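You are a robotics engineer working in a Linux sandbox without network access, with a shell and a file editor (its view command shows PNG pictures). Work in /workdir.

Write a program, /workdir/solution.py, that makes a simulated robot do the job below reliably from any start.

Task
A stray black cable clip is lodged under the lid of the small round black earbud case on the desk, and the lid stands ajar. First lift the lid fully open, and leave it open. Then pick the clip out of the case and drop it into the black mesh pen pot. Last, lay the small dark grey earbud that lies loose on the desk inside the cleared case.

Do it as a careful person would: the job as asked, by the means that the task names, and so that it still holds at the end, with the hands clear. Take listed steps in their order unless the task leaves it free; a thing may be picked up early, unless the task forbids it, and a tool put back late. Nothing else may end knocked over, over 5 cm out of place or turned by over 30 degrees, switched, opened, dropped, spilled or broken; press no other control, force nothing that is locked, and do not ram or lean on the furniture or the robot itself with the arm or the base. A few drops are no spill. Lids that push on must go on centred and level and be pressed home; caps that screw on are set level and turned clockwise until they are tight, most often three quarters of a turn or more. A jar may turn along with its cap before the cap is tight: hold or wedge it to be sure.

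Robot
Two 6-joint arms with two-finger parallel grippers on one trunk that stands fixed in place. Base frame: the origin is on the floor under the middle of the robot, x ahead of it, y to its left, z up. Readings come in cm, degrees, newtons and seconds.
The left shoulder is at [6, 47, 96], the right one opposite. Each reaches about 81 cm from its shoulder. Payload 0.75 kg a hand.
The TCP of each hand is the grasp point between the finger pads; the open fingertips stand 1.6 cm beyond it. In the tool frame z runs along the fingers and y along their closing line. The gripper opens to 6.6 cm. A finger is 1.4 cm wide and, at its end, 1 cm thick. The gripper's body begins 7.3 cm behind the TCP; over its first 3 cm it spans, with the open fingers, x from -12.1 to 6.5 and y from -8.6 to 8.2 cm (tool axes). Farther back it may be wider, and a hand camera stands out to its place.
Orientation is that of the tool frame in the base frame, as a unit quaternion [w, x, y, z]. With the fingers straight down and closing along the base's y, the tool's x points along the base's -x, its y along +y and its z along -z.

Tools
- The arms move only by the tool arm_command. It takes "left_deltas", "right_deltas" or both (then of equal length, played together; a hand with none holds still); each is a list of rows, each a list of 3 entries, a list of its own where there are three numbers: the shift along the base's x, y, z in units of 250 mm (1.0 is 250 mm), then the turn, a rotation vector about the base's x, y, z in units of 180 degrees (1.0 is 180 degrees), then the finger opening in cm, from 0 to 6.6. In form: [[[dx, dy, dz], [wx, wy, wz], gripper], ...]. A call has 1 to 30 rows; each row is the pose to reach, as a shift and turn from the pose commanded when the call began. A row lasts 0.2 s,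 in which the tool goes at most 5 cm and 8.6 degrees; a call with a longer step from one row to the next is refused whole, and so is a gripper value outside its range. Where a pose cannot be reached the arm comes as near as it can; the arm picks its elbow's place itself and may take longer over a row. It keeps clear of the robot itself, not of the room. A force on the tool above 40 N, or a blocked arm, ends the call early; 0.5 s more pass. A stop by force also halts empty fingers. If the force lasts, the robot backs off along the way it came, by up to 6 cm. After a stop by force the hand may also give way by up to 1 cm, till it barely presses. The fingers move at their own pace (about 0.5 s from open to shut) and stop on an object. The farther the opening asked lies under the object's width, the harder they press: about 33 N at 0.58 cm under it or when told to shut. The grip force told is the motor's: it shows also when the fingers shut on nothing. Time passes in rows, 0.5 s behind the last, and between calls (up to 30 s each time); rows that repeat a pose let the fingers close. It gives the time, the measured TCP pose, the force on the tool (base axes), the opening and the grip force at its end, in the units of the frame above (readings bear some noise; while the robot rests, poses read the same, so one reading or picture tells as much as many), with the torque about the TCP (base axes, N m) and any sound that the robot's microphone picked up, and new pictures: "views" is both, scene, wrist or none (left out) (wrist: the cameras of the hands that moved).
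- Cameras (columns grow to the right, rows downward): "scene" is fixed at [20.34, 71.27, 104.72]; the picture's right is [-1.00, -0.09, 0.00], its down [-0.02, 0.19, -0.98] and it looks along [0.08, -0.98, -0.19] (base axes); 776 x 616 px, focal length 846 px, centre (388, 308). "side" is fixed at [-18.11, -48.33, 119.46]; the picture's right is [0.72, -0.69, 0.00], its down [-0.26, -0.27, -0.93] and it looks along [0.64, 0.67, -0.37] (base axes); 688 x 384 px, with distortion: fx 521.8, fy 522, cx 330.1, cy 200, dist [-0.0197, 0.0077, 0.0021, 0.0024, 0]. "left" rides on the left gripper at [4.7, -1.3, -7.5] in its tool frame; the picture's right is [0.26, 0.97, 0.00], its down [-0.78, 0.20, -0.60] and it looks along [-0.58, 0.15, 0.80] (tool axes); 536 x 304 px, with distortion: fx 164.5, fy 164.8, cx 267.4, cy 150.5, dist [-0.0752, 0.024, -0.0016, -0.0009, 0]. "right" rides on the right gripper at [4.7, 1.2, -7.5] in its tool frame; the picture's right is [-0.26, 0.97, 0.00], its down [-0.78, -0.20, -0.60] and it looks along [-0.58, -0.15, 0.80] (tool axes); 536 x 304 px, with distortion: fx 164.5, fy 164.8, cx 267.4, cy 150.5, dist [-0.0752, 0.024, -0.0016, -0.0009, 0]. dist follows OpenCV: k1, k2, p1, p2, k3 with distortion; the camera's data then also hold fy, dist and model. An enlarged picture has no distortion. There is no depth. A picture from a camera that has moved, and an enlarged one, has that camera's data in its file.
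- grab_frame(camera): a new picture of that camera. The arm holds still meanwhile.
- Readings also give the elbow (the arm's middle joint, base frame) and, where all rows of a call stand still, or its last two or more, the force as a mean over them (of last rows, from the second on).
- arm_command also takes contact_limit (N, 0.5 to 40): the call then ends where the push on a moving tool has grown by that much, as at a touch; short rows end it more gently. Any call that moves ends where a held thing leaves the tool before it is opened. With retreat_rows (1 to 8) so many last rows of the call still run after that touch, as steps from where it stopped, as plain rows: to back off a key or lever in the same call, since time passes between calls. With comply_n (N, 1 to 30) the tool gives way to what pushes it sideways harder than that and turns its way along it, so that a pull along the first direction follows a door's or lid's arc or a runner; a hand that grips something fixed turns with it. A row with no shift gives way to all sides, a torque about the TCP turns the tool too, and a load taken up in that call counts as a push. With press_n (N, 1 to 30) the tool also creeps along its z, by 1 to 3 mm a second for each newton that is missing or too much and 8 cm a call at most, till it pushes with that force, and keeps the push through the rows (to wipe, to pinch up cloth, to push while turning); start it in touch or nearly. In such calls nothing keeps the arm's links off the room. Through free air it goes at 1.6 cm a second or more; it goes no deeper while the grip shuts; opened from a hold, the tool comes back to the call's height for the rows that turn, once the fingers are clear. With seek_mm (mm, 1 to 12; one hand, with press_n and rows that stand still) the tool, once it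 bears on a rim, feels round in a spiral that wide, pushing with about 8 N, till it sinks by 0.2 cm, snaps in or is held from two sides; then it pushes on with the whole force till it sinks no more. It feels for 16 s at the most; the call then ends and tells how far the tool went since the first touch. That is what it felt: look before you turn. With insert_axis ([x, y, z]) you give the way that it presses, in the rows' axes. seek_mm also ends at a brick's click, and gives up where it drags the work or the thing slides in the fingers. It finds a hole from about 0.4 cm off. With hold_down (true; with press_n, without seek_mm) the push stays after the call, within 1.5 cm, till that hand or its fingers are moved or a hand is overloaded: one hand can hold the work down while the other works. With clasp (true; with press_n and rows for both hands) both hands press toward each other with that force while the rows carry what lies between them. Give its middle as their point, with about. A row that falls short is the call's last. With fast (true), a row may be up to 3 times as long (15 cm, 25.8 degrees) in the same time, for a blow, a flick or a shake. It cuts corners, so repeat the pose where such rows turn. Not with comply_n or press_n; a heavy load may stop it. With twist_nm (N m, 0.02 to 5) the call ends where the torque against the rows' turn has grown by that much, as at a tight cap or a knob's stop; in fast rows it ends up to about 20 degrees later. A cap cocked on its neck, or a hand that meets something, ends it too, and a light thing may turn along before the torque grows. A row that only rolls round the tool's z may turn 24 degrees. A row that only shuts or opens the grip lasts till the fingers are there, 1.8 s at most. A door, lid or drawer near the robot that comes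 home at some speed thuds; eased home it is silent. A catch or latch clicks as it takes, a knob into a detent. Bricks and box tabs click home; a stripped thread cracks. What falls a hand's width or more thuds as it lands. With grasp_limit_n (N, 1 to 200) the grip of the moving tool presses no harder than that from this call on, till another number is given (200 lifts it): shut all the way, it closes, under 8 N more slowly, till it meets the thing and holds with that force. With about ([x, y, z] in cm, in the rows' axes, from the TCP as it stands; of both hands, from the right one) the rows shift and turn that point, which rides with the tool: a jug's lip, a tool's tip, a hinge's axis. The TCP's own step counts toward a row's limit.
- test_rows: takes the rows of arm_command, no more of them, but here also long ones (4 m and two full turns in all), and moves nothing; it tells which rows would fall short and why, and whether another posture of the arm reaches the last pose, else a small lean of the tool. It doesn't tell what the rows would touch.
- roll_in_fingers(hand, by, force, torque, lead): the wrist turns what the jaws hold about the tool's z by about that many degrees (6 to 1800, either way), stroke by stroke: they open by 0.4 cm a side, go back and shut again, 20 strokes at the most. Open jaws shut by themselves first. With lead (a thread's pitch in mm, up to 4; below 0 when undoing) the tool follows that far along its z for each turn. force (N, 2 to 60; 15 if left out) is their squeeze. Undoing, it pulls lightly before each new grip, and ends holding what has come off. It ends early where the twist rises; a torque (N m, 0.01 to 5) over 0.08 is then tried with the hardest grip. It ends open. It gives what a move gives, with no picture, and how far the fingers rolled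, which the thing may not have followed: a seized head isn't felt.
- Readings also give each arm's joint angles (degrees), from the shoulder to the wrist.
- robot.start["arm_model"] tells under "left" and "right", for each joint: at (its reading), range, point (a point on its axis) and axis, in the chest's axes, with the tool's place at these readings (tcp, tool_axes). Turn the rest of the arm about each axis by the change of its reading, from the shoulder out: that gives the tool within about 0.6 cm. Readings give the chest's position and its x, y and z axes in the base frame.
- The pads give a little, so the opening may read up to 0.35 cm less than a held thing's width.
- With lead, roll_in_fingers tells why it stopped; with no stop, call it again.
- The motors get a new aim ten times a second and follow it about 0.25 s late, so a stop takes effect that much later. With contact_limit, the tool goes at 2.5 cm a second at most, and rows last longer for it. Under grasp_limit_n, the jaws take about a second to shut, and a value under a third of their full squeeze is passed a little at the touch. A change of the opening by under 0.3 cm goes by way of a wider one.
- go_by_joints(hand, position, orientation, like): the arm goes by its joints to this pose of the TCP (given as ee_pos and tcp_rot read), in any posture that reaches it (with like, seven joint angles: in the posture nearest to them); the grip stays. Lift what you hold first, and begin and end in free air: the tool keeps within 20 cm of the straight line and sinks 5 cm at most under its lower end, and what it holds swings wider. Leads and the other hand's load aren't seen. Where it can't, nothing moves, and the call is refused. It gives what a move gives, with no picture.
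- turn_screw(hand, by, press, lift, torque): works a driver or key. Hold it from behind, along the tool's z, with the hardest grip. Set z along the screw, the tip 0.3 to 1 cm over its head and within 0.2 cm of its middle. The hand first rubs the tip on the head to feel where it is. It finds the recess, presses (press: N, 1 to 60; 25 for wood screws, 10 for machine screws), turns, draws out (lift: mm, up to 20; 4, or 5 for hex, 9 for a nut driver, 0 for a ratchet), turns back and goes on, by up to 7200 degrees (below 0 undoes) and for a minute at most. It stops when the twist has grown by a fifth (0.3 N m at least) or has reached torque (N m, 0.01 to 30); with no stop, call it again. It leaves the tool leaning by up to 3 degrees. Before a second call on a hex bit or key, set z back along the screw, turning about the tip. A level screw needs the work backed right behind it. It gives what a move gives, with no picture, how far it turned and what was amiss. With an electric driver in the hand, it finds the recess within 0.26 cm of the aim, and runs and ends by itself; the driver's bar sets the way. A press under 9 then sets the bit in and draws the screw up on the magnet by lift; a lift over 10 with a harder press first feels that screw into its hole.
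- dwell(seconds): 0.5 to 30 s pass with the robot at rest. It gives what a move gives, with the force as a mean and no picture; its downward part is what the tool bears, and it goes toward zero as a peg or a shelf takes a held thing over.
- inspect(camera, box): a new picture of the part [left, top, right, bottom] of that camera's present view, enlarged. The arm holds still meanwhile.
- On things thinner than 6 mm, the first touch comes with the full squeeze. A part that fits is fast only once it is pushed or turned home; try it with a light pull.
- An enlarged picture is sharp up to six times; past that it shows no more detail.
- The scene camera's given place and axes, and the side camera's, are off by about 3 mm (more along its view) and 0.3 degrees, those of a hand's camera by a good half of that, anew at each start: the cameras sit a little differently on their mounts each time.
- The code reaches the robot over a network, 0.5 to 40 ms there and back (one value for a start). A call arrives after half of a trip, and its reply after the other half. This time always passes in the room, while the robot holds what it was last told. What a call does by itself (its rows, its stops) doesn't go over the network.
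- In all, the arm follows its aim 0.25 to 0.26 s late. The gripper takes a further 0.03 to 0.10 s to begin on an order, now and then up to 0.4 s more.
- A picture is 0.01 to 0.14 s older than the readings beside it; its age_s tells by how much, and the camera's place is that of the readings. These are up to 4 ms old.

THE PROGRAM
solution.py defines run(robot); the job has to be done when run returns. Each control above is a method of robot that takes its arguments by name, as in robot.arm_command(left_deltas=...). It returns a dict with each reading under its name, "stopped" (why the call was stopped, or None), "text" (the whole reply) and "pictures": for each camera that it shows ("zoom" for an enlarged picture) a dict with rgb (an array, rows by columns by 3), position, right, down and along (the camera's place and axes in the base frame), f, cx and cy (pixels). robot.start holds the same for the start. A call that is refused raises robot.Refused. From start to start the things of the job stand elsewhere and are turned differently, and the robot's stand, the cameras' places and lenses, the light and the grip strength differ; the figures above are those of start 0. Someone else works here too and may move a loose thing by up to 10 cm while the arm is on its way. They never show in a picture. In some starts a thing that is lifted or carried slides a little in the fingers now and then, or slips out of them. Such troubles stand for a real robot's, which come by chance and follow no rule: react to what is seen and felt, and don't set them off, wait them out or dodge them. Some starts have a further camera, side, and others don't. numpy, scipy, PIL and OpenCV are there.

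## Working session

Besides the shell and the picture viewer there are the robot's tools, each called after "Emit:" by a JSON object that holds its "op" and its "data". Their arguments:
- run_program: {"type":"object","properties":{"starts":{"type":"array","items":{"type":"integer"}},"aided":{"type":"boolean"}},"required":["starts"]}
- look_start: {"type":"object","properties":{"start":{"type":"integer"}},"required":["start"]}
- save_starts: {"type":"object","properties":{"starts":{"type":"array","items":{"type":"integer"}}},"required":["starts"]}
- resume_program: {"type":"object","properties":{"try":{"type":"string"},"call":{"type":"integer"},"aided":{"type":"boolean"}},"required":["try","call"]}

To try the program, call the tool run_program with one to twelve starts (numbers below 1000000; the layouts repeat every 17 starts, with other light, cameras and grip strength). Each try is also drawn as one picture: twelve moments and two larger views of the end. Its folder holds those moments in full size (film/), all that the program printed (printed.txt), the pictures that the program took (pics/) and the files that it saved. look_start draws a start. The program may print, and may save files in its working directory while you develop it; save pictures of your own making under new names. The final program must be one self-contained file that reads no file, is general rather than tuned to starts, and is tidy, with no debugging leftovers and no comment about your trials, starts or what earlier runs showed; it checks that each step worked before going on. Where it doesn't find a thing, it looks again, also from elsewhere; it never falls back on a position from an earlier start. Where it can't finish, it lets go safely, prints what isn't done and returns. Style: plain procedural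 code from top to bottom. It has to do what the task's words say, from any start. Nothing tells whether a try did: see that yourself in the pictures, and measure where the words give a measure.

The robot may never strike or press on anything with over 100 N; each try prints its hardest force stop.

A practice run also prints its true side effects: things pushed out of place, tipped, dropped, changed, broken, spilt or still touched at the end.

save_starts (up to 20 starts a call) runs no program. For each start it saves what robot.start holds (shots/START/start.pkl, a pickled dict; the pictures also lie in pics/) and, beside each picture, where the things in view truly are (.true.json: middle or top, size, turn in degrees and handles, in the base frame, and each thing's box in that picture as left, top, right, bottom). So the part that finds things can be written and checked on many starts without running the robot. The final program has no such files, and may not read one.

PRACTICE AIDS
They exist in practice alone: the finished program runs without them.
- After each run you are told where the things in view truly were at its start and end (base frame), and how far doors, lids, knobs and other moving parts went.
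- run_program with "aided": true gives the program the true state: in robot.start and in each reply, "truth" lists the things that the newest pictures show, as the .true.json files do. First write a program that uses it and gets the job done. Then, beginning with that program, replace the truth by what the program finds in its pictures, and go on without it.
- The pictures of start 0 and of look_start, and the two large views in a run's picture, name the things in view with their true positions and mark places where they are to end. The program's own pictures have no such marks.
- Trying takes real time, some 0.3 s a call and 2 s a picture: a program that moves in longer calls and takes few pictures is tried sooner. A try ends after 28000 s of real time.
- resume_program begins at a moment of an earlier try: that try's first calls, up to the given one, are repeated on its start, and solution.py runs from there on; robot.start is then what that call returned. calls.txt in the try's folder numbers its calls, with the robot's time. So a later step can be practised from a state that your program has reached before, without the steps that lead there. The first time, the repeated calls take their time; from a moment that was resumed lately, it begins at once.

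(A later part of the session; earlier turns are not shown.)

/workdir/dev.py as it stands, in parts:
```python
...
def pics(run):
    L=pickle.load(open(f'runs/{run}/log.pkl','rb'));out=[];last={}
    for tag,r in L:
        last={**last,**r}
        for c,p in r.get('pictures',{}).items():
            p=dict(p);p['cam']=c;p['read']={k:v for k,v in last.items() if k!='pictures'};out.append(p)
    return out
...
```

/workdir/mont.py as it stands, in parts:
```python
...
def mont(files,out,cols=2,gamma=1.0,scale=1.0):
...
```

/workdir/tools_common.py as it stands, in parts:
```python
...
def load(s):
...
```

View /tmp/a.png

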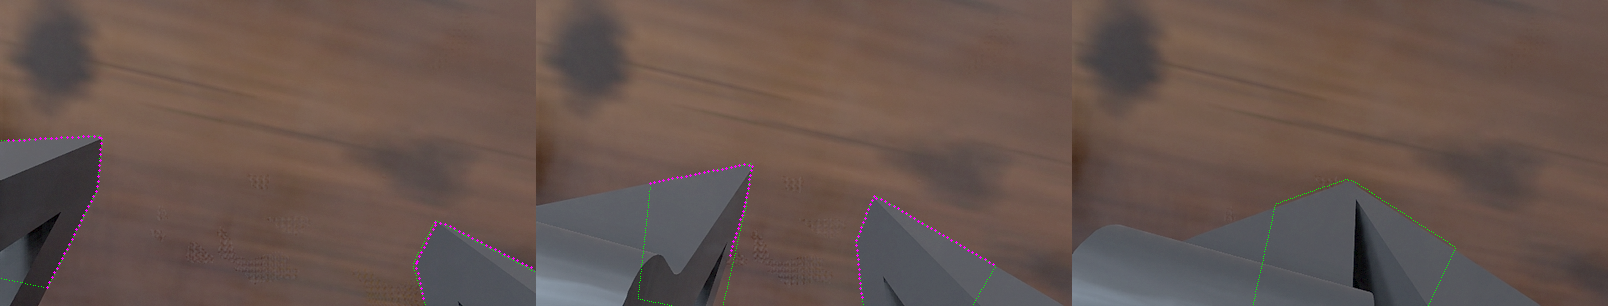

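```bash
cd /workdir; ls; cat lib0.py; cat kin.py; cat fit.py; cat dev.py; cat tools_common.py; cat mont.py
```

```text
dev.py
fit.py
kin.py
lib0.py
mont.py
pics
runs
shots
solution.py
start0
tools_common.py
import numpy as np, pickle, cv2, time
from scipy.spatial.transform import Rotation as Rot
np.set_printoptions(precision=2,suppress=True,linewidth=200)
def rot_of(q): return Rot.from_quat([q[1],q[2],q[3],q[0]]).as_matrix()
DOWN=np.array([[-1.,0,0],[0,1,0],[0,0,-1]])
def Rz(d): return Rot.from_euler('z',d,degrees=True).as_matrix()
def Ry(d): return Rot.from_euler('y',d,degrees=True).as_matrix()
def Rx(d): return Rot.from_euler('x',d,degrees=True).as_matrix()
S={}
LOG=[]
def init(robot):
    S['r']=robot; S['last']=robot.start; S['grip']={'left':6.6,'right':6.6}
    for h in ('left','right'):
        if h+'_opening' in robot.start: S['grip'][h]=min(6.6,max(0,robot.start[h+'_opening']))
def pose(h):
    r=S['last']; return np.array(r[h+'_ee_pos']),rot_of(r[h+'_tcp_rot'])
def note(r,tag=''):
    for k in r:
        pass
    L=dict(S['last']); L.update(r); S['last']=L
    LOG.append((tag,{k:v for k,v in r.items()}))
    return r
def rel(h,d,w=(0,0,0),grip=None,step=3.,hold=0,**kw):
    d=np.array(d,float);w=np.array(w,float)
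    if grip is not None: S['grip'][h]=grip
    n=int(max(1,np.ceil(np.linalg.norm(d)/step),np.ceil(np.degrees(np.linalg.norm(w))/7)))
    n=min(n,30-hold)
    rows=[[list(d*(i+1)/n/25),list(w*(i+1)/n/np.pi),S['grip'][h]] for i in range(n)]
    rows+= [rows[-1]]*hold
    r=S['r'].arm_command(**{h+'_deltas':rows},**kw)
    return note(r,'move')
def goto(h,p,R=None,grip=None,step=3.,iters=1,**kw):
    for i in range(iters):
        p0,R0=pose(h)
        w=Rot.from_matrix(R@R0.T).as_rotvec() if R is not None else np.zeros(3)
        r=rel(h,np.array(p)-p0,w,grip,step,**kw)
        p1,R1=pose(h)
        print('goto',h,np.array(p),'->',p1,'err',p1-p,'rerr',np.degrees(Rot.from_matrix(R1@R.T).as_rotvec()) if R is not None else None,'F',r[h+'_ft_force'],r['stopped'],'t',r['time_s'])
    return r
def truth(r,name):
    for t in r.get('truth',[]):
        if t['name']==name: return t
def project(pic,P):
    P=np.atleast_2d(P)-pic['position']
    x=P@pic['right']/(P@pic['along']);y=P@pic['down']/(P@pic['along'])
    if pic.get('dist') is not None:
        k1,k2,p1,p2,k3=pic['dist'];r2=x*x+y*y;g=1+k1*r2+k2*r2*r2+k3*r2**3
        x,y=x*g+2*p1*x*y+p2*(r2+2*x*x),y*g+p1*(r2+2*y*y)+2*p2*x*y
    return np.stack([pic['f']*x+pic['cx'],pic.get('fy',pic['f'])*y+pic['cy']],-1)
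def grab(cam):
    return note(S['r'].grab_frame(camera=cam),'grab')['pictures'][cam]
def zoom(cam,box):
    r=note(S['r'].inspect(camera=cam,box=[int(b) for b in box]),'zoom'); return r['pictures']['zoom']
def zoom_at(cam,pic,P,half):
    u,v=project(pic,P)[0];H,W=pic['rgb'].shape[:2]
    return zoom(cam,[max(0,u-half),max(0,v-half),min(W,u+half),min(H,v+half)])
def dump():
    pickle.dump(LOG,open('log.pkl','wb'))
import numpy as np
from scipy.spatial.transform import Rotation as Rot
J6=[0,1,3,4,5,6]
class Arm:
    def __init__(s,st,h):
        m=st['arm_model'][h];c=np.array(st['chest position']);A=np.array(st['chest axes'])
        s.at=np.radians(m['at'])[J6];s.pt=np.array(m['point'])[J6]@A+c;s.ax=np.array(m['axis'])[J6]@A
        s.ax/=np.linalg.norm(s.ax,axis=1)[:,None]
        s.tcp=np.array(m['tcp'])@A+c;s.R=Rot.from_matrix((np.array(m['tool_axes'])@A).T).as_matrix();s.rng=np.radians(m['range'])[J6]
    def fk(s,q):
        R=np.eye(3);t=np.zeros(3);P=[];X=[]
        for i in range(6):
            P.append(R@s.pt[i]+t);X.append(R@s.ax[i])
            Q=Rot.from_rotvec(s.ax[i]*(q[i]-s.at[i])).as_matrix()
            t=t+R@(s.pt[i]-Q@s.pt[i]);R=R@Q
        p=R@s.tcp+t;X=np.array(X);P=np.array(P)
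        return p,R@s.R,np.vstack([np.cross(X,p-P).T,X.T])
    def ik(s,p,R,q):
        q=np.array(q,float)
        for i in range(30):
            p0,R0,J=s.fk(q);e=np.r_[p-p0,Rot.from_matrix(R@R0.T).as_rotvec()]
            if np.abs(e).max()<1e-6:break
            dq=np.linalg.lstsq(J,e,rcond=None)[0];q+=dq*min(1,.3/np.abs(dq).max())
        return q
import numpy as np,cv2
from scipy.optimize import least_squares
from scipy.spatial.transform import Rotation as Rot
from scipy.ndimage import map_coordinates
from lib0 import project,Rz,Ry
def ring(r,z,n=48):
    a=np.linspace(0,2*np.pi,n,endpoint=False);return np.stack([r*np.cos(a),r*np.sin(a),z+0*a],1)
def lathe(prof,n=48): return np.vstack([ring(r,z,n) for r,z in prof])
def woodness(rgb):
    f=rgb.astype(np.float32);return (f[...,0]-f[...,2])/(f.sum(-1)+15)
def outline(pic,parts,hiders=(),n=60):
    hulls=[];off=0
    for P in list(parts)+list(hiders):
        uv=project(pic,P).astype(np.float32);idx=cv2.convexHull(uv,returnPoints=False)[:,0];hulls.append((uv[idx],idx+off));off+=len(P)
    A=[];B=[];T=[];N=[];U=[]
    for k,(uv,idx) in enumerate(hulls[:len(parts)]):
        e=np.roll(uv,-1,0)-uv;L=np.linalg.norm(e,axis=1);cum=np.r_[0,np.cumsum(L)]
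        s=(np.arange(n)+.5)/n*cum[-1];i=np.searchsorted(cum,s)-1;t=(s-cum[i])/L[i]
        p=uv[i]+t[:,None]*e[i];nr=np.stack([e[i,1],-e[i,0]],1)/L[i,None]
        nr*=np.sign(np.sum(nr*(p-uv.mean(0)),1))[:,None]
        ok=np.ones(n,bool)
        for j,(o,_) in enumerate(hulls):
            if j!=k: ok&=np.array([cv2.pointPolygonTest(o,(float(a),float(b)),True)<-2 for a,b in p])
        A+=list(idx[i][ok]);B+=list(idx[(i+1)%len(idx)][ok]);T+=list(t[ok]);N+=list(nr[ok]);U+=list(p[ok])
    return np.array(A,int),np.array(B,int),np.array(T),np.array(N).reshape(-1,2),np.array(U).reshape(-1,2)
def edges(pic,U,N,reach,h=3):
    img=pic.setdefault('soft',cv2.GaussianBlur(pic['rgb'].astype(np.float32),(0,0),.7))
    s=np.arange(-reach-h-1,reach+h+2)
    tang=np.stack([-N[:,1],N[:,0]],1)
    XY=U[:,None]+s[None,:,None]*N[:,None]
    col=sum(cv2.remap(img,(XY+k*tang[:,None]).astype(np.float32),None,cv2.INTER_LINEAR,borderMode=cv2.BORDER_REPLICATE) for k in(-1,0,1))/3
    w=woodness(col);c=np.cumsum(np.pad(w,((0,0),(1,0))),1)
    j=np.arange(h+1,len(s)-h-1)
    step=((c[:,j+h+1]-c[:,j+1])-(c[:,j]-c[:,j-h]))/h
    b=np.argmax(step*(1-.3*(s[j]/reach)**2),1);r=np.arange(len(U));st=step[r,b];b=j[b]
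    win=col[r[:,None],b[:,None]+np.arange(-h,h+1)]
    F=win[...,0]-win[...,2]
    fr=np.clip((F-F[:,:1])/np.maximum(F[:,-1:]-F[:,:1],1),0,1)
    d=s[b]+h+.5-fr.sum(1)
    H,W=img.shape[:2];Q=U+d[:,None]*N
    ok=(st>.04)&(Q[:,0]>3)&(Q[:,0]<W-4)&(Q[:,1]>3)&(Q[:,1]<H-4)
    return Q,ok
def fit(fun,x,sig,reaches,n=60,h=3):
    """fun(x)->list of (pic,parts,hiders)"""
    x=np.array(x,float);x0=x.copy();sig=np.array(sig,float)
    for reach in reaches:
        M=[]
        for pic,parts,hid in fun(x):
            a,b,t,N,U=outline(pic,parts,hid,n)
            if len(a)==0: M.append((a,b,t,N,U));continue
            Q,ok=edges(pic,U,N,reach,h);M.append((a[ok],b[ok],t[ok],N[ok],Q[ok]))
        def res(y,prior=True):
            out=[]
            for (pic,parts,hid),(a,b,t,N,Q) in zip(fun(y),M):
                P=np.vstack(parts);X=P[a]+t[:,None]*(P[b]-P[a]);out.append(np.sum((project(pic,X)-Q)*N,1) if len(a) else np.zeros(0))
            return np.concatenate(out+[(y-x0)/sig*.3]) if prior else out
        x=least_squares(res,x,loss='cauchy',f_scale=max(.5,reach/6),x_scale=sig,max_nfev=12).x
    return x,res(x,False),M
import numpy as np,pickle,cv2,json
from lib0 import *
from mont import mont
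def pics(run):
    L=pickle.load(open(f'runs/{run}/log.pkl','rb'));out=[];last={}
    for tag,r in L:
        last={**last,**r}
        for c,p in r.get('pictures',{}).items():
            p=dict(p);p['cam']=c;p['read']={k:v for k,v in last.items() if k!='pictures'};out.append(p)
    return out
def gam(rgb,g=0.6): return (255*(rgb/255.)**g).astype('uint8')
def draw(img,pic,P,col=(0,255,0),closed=True,s=1):
    uv=(project(pic,P)+0.0)*s+(s-1)/2
    cv2.polylines(img,[np.round(uv*16).astype(np.int32)],closed,col,1,cv2.LINE_AA,4)
def circ(c,r,n=72):
    a=np.linspace(0,2*np.pi,n,endpoint=False);return np.array(c)+r*np.stack([np.cos(a),np.sin(a),0*a],1)
import pickle,json,glob,numpy as np
def load(s):
    st=pickle.load(open(f'shots/{s}/start.pkl','rb'))
    T={}
    for f in glob.glob(f'shots/{s}/pics/*.true.json'):
        cam=f.split('_')[-1].split('.')[0]
        for t in json.load(open(f))['things']:
            T.setdefault(t['name'],dict(t)).setdefault('boxes',{})[cam]=t.get('box')
    return st,T
import sys
from PIL import Image,ImageDraw
import numpy as np
def mont(files,out,cols=2,gamma=1.0,scale=1.0):
    ims=[Image.open(f).convert('RGB') if isinstance(f,str) else Image.fromarray(f) for f in files]
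    if scale!=1: ims=[i.resize((int(i.width*scale),int(i.height*scale)),Image.LANCZOS) for i in ims]
    rows=[ims[i:i+cols] for i in range(0,len(ims),cols)]
    W=max(sum(i.width for i in r) for r in rows);H=sum(max(i.height for i in r) for r in rows)
    M=Image.new('RGB',(W,H));y=0;k=0
    for r in rows:
        x=0
        for i in r:
            if gamma!=1: i=Image.fromarray((255*(np.asarray(i)/255.)**gamma).astype('uint8'))
            M.paste(i,(x,y))
            if isinstance(files[k],str): ImageDraw.Draw(M).text((x+3,y+3),'/'.join(files[k].split('/')[-3::2]),fill=(255,255,0))
            x+=i.width;k+=1
        y+=max(i.height for i in r)
    M.save(out)
if __name__=='__main__':
    mont(sys.argv[5:],sys.argv[1],int(sys.argv[2]),float(sys.argv[3]),float(sys.argv[4]))
```

View /workdir/start0/pics/000_scene.png

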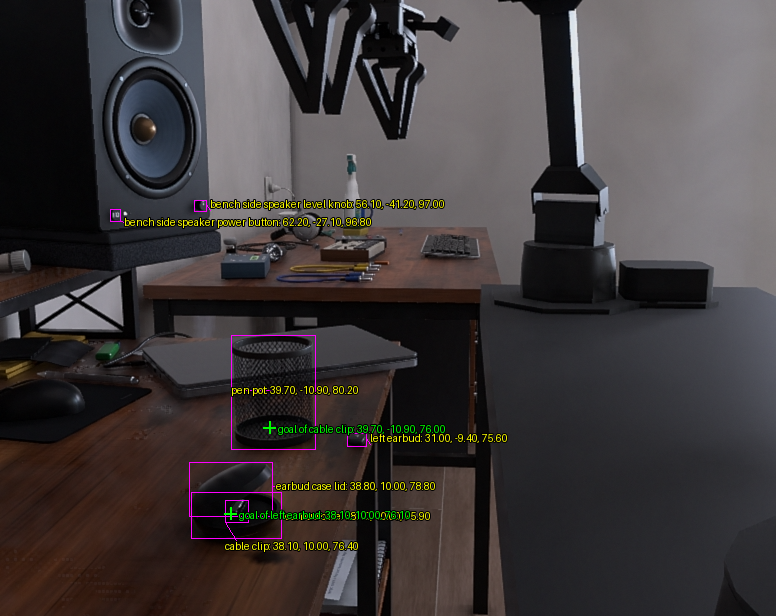

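```bash
cd /workdir; cat solution.py | tail -40; ls runs/*; python3 - <<'E'
import sys;sys.path.insert(0,'.')
from tools_common import *
from mont import mont
st,T=load(0)
print(st['arm_model']['left'])
print({k:{a:b for a,b in v.items()} for k,v in T.items()})
mont([f'shots/{s}/pics/000_scene.png' for s in range(0,12)],'/tmp/a.png',4,0.8,0.5)
E
```

```text
        p0,R0=pose(h)
        w=Rot.from_matrix(R@R0.T).as_rotvec() if R is not None else np.zeros(3)
        r=rel(h,np.array(p)-p0,w,grip,step,**kw)
        p1,R1=pose(h)
        print('goto',h,np.array(p),'->',p1,'err',p1-p,'rerr',np.degrees(Rot.from_matrix(R1@R.T).as_rotvec()) if R is not None else None,'F',r[h+'_ft_force'],r['stopped'],'t',r['time_s'])
    return r
def truth(r,name):
    for t in r.get('truth',[]):
        if t['name']==name: return t
def project(pic,P):
    P=np.atleast_2d(P)-pic['position']
    x=P@pic['right']/(P@pic['along']);y=P@pic['down']/(P@pic['along'])
    if pic.get('dist') is not None:
        k1,k2,p1,p2,k3=pic['dist'];r2=x*x+y*y;g=1+k1*r2+k2*r2*r2+k3*r2**3
        x,y=x*g+2*p1*x*y+p2*(r2+2*x*x),y*g+p1*(r2+2*y*y)+2*p2*x*y
    return np.stack([pic['f']*x+pic['cx'],pic.get('fy',pic['f'])*y+pic['cy']],-1)
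def grab(cam):
    return note(S['r'].grab_frame(camera=cam),'grab')['pictures'][cam]
def zoom(cam,box):
    r=note(S['r'].inspect(camera=cam,box=[int(b) for b in box]),'zoom'); return r['pictures']['zoom']
def zoom_at(cam,pic,P,half):
    u,v=project(pic,P)[0];H,W=pic['rgb'].shape[:2]
    return zoom(cam,[max(0,u-half),max(0,v-half),min(W,u+half),min(H,v+half)])
def dump():
    pickle.dump(LOG,open('log.pkl','wb'))
def run(robot):
    import builtins
    globals()['print']=lambda *a:None
    init(robot); st=robot.start;sc=st['pictures']['scene']
    rel('right',[-5,-15,5])
    T=np.array([32,10,92.])
    for yaw in (0,-90):
        goto('left',T,Rz(yaw)@DOWN,iters=2)
        zoom_at('scene',sc,T+[0,0,10],250)
        zoom_at('scene',sc,T+[0,0,3],90)
    goto('left',[36,22,84],Ry(10)@DOWN)
    for g in (6.6,2.4,0):
        rel('left',[0,0,0],grip=g,hold=2)
        grab('left');zoom('left',[190,60,350,150])
    dump()
runs/002_start0:
calls.txt
film
film.png
log.pkl
pics
printed.txt
solution.py

runs/003_start0:
calls.txt
film
film.png
log.pkl
pics
printed.txt
solution.py

runs/004_start0:
calls.txt
film
film.png
pics
printed.txt
servo.pkl
solution.py

runs/005_start12:
calls.txt
film
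film.png
log.pkl
pics
printed.txt
solution.py

runs/005_start14:
calls.txt
film
film.png
log.pkl
pics
printed.txt
solution.py

runs/005_start2:
calls.txt
film
film.png
log.pkl
pics
printed.txt
solution.py

runs/006_start0:
calls.txt
film
film.png
log.pkl
pics
printed.txt
solution.py
{'at': [49.53, 2.73, 0.0, 82.02, -0.02, 95.94, 49.44], 'range': [[-175.0, 175.0], [-104.0, 70.0], [0.0, 0.0], [2.0, 178.0], [-175.0, 175.0], [-105.0, 126.0], [-175.0, 175.0]], 'point': [[6.0, 47.0, -4.8], [6.0, 47.0, 0.0], [6.0, 47.0, 0.0], [10.79, 41.39, 29.68], [23.72, 26.23, 31.51], [30.18, 18.66, 32.43], [30.1, 18.76, 21.95]], 'axis': [[0.0, 0.0, -1.0], [0.7607, 0.6491, 0.0], [0.0, 0.0, 0.0], [0.7607, 0.6491, 0.0], [-0.6463, 0.7576, -0.0915], [0.7607, 0.6491, 0.0003], [0.0076, -0.0094, 0.9999]], 'slides': [False, False, False, False, False, False, False], 'tcp': [30.04, 18.85, 12.45], 'tool_axes': [[-1.0, 0.0007, 0.0068], [0.0008, 1.0, 0.0094], [-0.0068, 0.0094, -0.9999]]}
{'earbud case lid': {'name': 'earbud case lid', 'centre': [38.8, 10.0, 78.8], 'handles': [[35.5, 10.0, 79.8]], 'moves': 'turns', 'axis': [0.0, 1.0, 0.0], 'pivot': [41.5, 10.0, 76.6], 'now': 24.8, 'shut_open': [0.0, 100.0], 'box': [311, 237, 350, 256], 'boxes': {'side': [311, 237, 350, 256], 'scene': [189, 462, 272, 516], 'right': [360, 72, 396, 101], 'left': [215, 77, 245, 103]}}, 'cable clip': {'name': 'cable clip', 'centre': [38.1, 10.0, 76.4], 'size': [3.0, 1.1, 0.6], 'yaw': -90.0, 'tilt': 0, 'foot_top_z': [76.1, 76.7], 'box': [322, 253, 337, 263], 'boxes': {'side': [322, 253, 337, 263], 'scene': [225, 500, 248, 522], 'right': None, 'left': None}}, 'pen pot': {'name': 'pen pot', 'centre': [39.7, -10.9, 80.2], 'size': [8.0, 8.0, 9.8], 'yaw': -82.0, 'tilt': 0, 'foot_top_z': [75.3, 85.1], 'box': [406, 238, 467, 324], 'boxes':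 {'side': [406, 238, 467, 324], 'scene': [231, 335, 315, 449], 'right': [267, 97, 308, 148], 'left': [92, 54, 165, 106]}}, 'left earbud': {'name': 'left earbud', 'centre': [31.0, -9.4, 75.6], 'size': [1.6, 2.0, 0.7], 'yaw': -5.0, 'tilt': 0, 'foot_top_z': [75.3, 76.0], 'box': [380, 320, 396, 332], 'boxes': {'side': [380, 320, 396, 332], 'scene': [347, 433, 366, 446], 'right': [277, 71, 287, 80], 'left': [138, 26, 151, 38]}}, 'earbud case well': {'name': 'earbud case well', 'top': [38.1, 10.0, 76.1], 'size': [4.8, 3.6], 'yaw': -100.0, 'boxes': {'side': None, 'scene': None, 'right': None, 'left': None}}, 'earbud case': {'name': 'earbud case', 'centre': [38.1, 10.0, 75.9], 'size': [7.0, 7.0, 1.2], 'yaw': -90.0, 'tilt': 0, 'foot_top_z': [75.3, 76.5], 'box': [309, 249, 349, 270], 'boxes': {'side': [309, 249, 349, 270], 'scene': [191, 492, 281, 538], 'right': [357, 67, 390, 97], 'left': [218, 71, 246, 92]}}, 'bench side speaker power button': {'name': 'bench side speaker power button', 'centre': [62.2, -27.1, 96.8], 'handles': [[62.0, -27.0, 96.8]], 'moves': 'slides', 'axis': [0.93, -0.37, 0.0], 'now': -0.0, 'shut_open': [0.0, 0.2], 'box': [624, 160, 631, 170], 'boxes': {'side': [624, 160, 631, 170], 'scene': [110, 209, 120, 221], 'right': [244, 245, 251, 251], 'left': None}}, 'bench side speaker level knob': {'name': 'bench side speaker level knob', 'centre': [56.1, -41.2, 97.0], 'handles': [[56.0, -41.2, 97.0]], 'moves': 'turns', 'axis': [0.93, -0.37, 0.0], 'pivot': [56.6, -41.4, 97.0], 'now': 135.0, 'shut_open': [0.0, 270.0], 'boxes': {'side': None, 'scene': [194, 200, 206, 211], 'right': None, 'left': None}}}
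```

View /tmp/a.png

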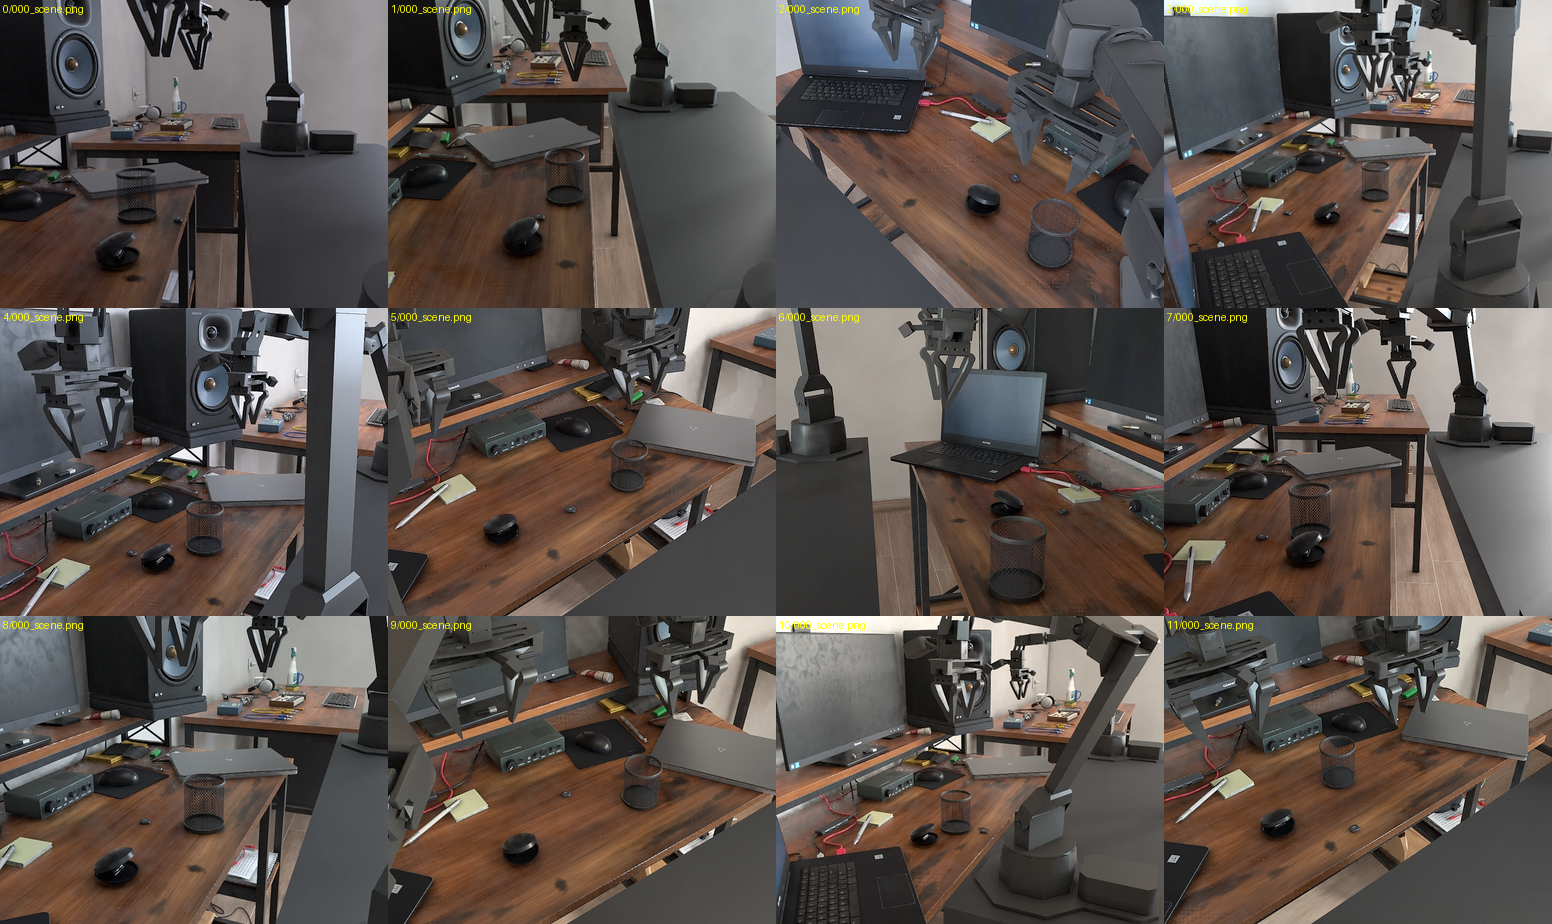

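```bash
cd /workdir; ls runs/003_start0/pics runs/005_start14/pics | grep png | tr '\n' ' '; python3 - <<'E'
import sys;sys.path.insert(0,'.')
from dev import *
P=pics('005_start14')
mont([p['rgb'] for p in P if p['cam']=='left'][:24:2],'/tmp/b.png',3,0.8,1)
P=pics('003_start0')
print([(p['cam'],p['rgb'].shape) for p in P])
mont([p['rgb'] for p in P if p['cam']=='zoom' and p['rgb'].shape[0]==304],'/tmp/c.png',3,0.7,1)
E
```

```text
000_left.png 000_right.png 000_scene.png 000_side.png 002_left.png 003_zoom.png 006_left.png 007_zoom.png 008_zoom.png 012_zoom.png 014_zoom.png 016_zoom.png 019_zoom.png 021_zoom.png 023_zoom.png 025_zoom.png 027_zoom.png 030_zoom.png 032_zoom.png 034_zoom.png 036_zoom.png 039_zoom.png 040_left.png 041_zoom.png 000_left.png 000_right.png 000_scene.png 000_side.png 001_zoom.png 002_zoom.png 003_zoom.png 005_left.png 007_left.png 009_left.png 012_left.png 014_left.png 016_left.png 018_left.png 020_left.png 022_left.png 025_left.png 027_left.png 029_left.png 031_left.png 033_left.png 036_left.png 038_left.png 040_left.png 042_left.png 045_left.png 047_left.png 050_left.png 052_left.png 055_left.png 057_left.png [('left', (304, 536, 3)), ('zoom', (306, 536, 3)), ('left', (304, 536, 3)), ('zoom', (306, 536, 3)), ('zoom', (616, 776, 3)), ('zoom', (616, 776, 3)), ('zoom', (616, 776, 3)), ('zoom', (616, 776, 3)), ('zoom', (616, 776, 3)), ('zoom', (616, 776, 3)), ('zoom', (616, 776, 3)), ('zoom', (616, 776, 3)), ('zoom', (616, 776, 3)), ('zoom', (616, 776, 3)), ('zoom', (616, 776, 3)), ('zoom', (616, 776, 3)), ('zoom', (616, 776, 3)), ('zoom', (616, 776, 3)), ('left', (304, 536, 3)), ('zoom', (306, 536, 3))]Traceback (most recent call last):
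  File "<stdin>", line 7, in <module>
  File "/workdir/mont.py", line 8, in mont
    W=max(sum(i.width for i in r) for r in rows);H=sum(max(i.height for i in r) for r in rows)
ValueError: max() iterable argument is empty
```

```bash
cd /workdir; python3 mont.py /tmp/c.png 2 0.7 1.3 runs/003_start0/pics/{002_left,003_zoom,006_left,007_zoom,040_left,041_zoom}.png; python3 mont.py /tmp/d.png 2 0.7 1.3 runs/006_start0/pics/0[01][0-9]_{left,zoom}.png; ls runs/006_start0/pics/*.png
```

```text
runs/006_start0/pics/000_left.png
runs/006_start0/pics/000_right.png
runs/006_start0/pics/000_scene.png
runs/006_start0/pics/000_side.png
runs/006_start0/pics/004_zoom.png
runs/006_start0/pics/005_zoom.png
runs/006_start0/pics/009_zoom.png
runs/006_start0/pics/010_zoom.png
runs/006_start0/pics/014_left.png
runs/006_start0/pics/015_zoom.png
runs/006_start0/pics/017_left.png
runs/006_start0/pics/018_zoom.png
runs/006_start0/pics/020_left.png
runs/006_start0/pics/021_zoom.png
```

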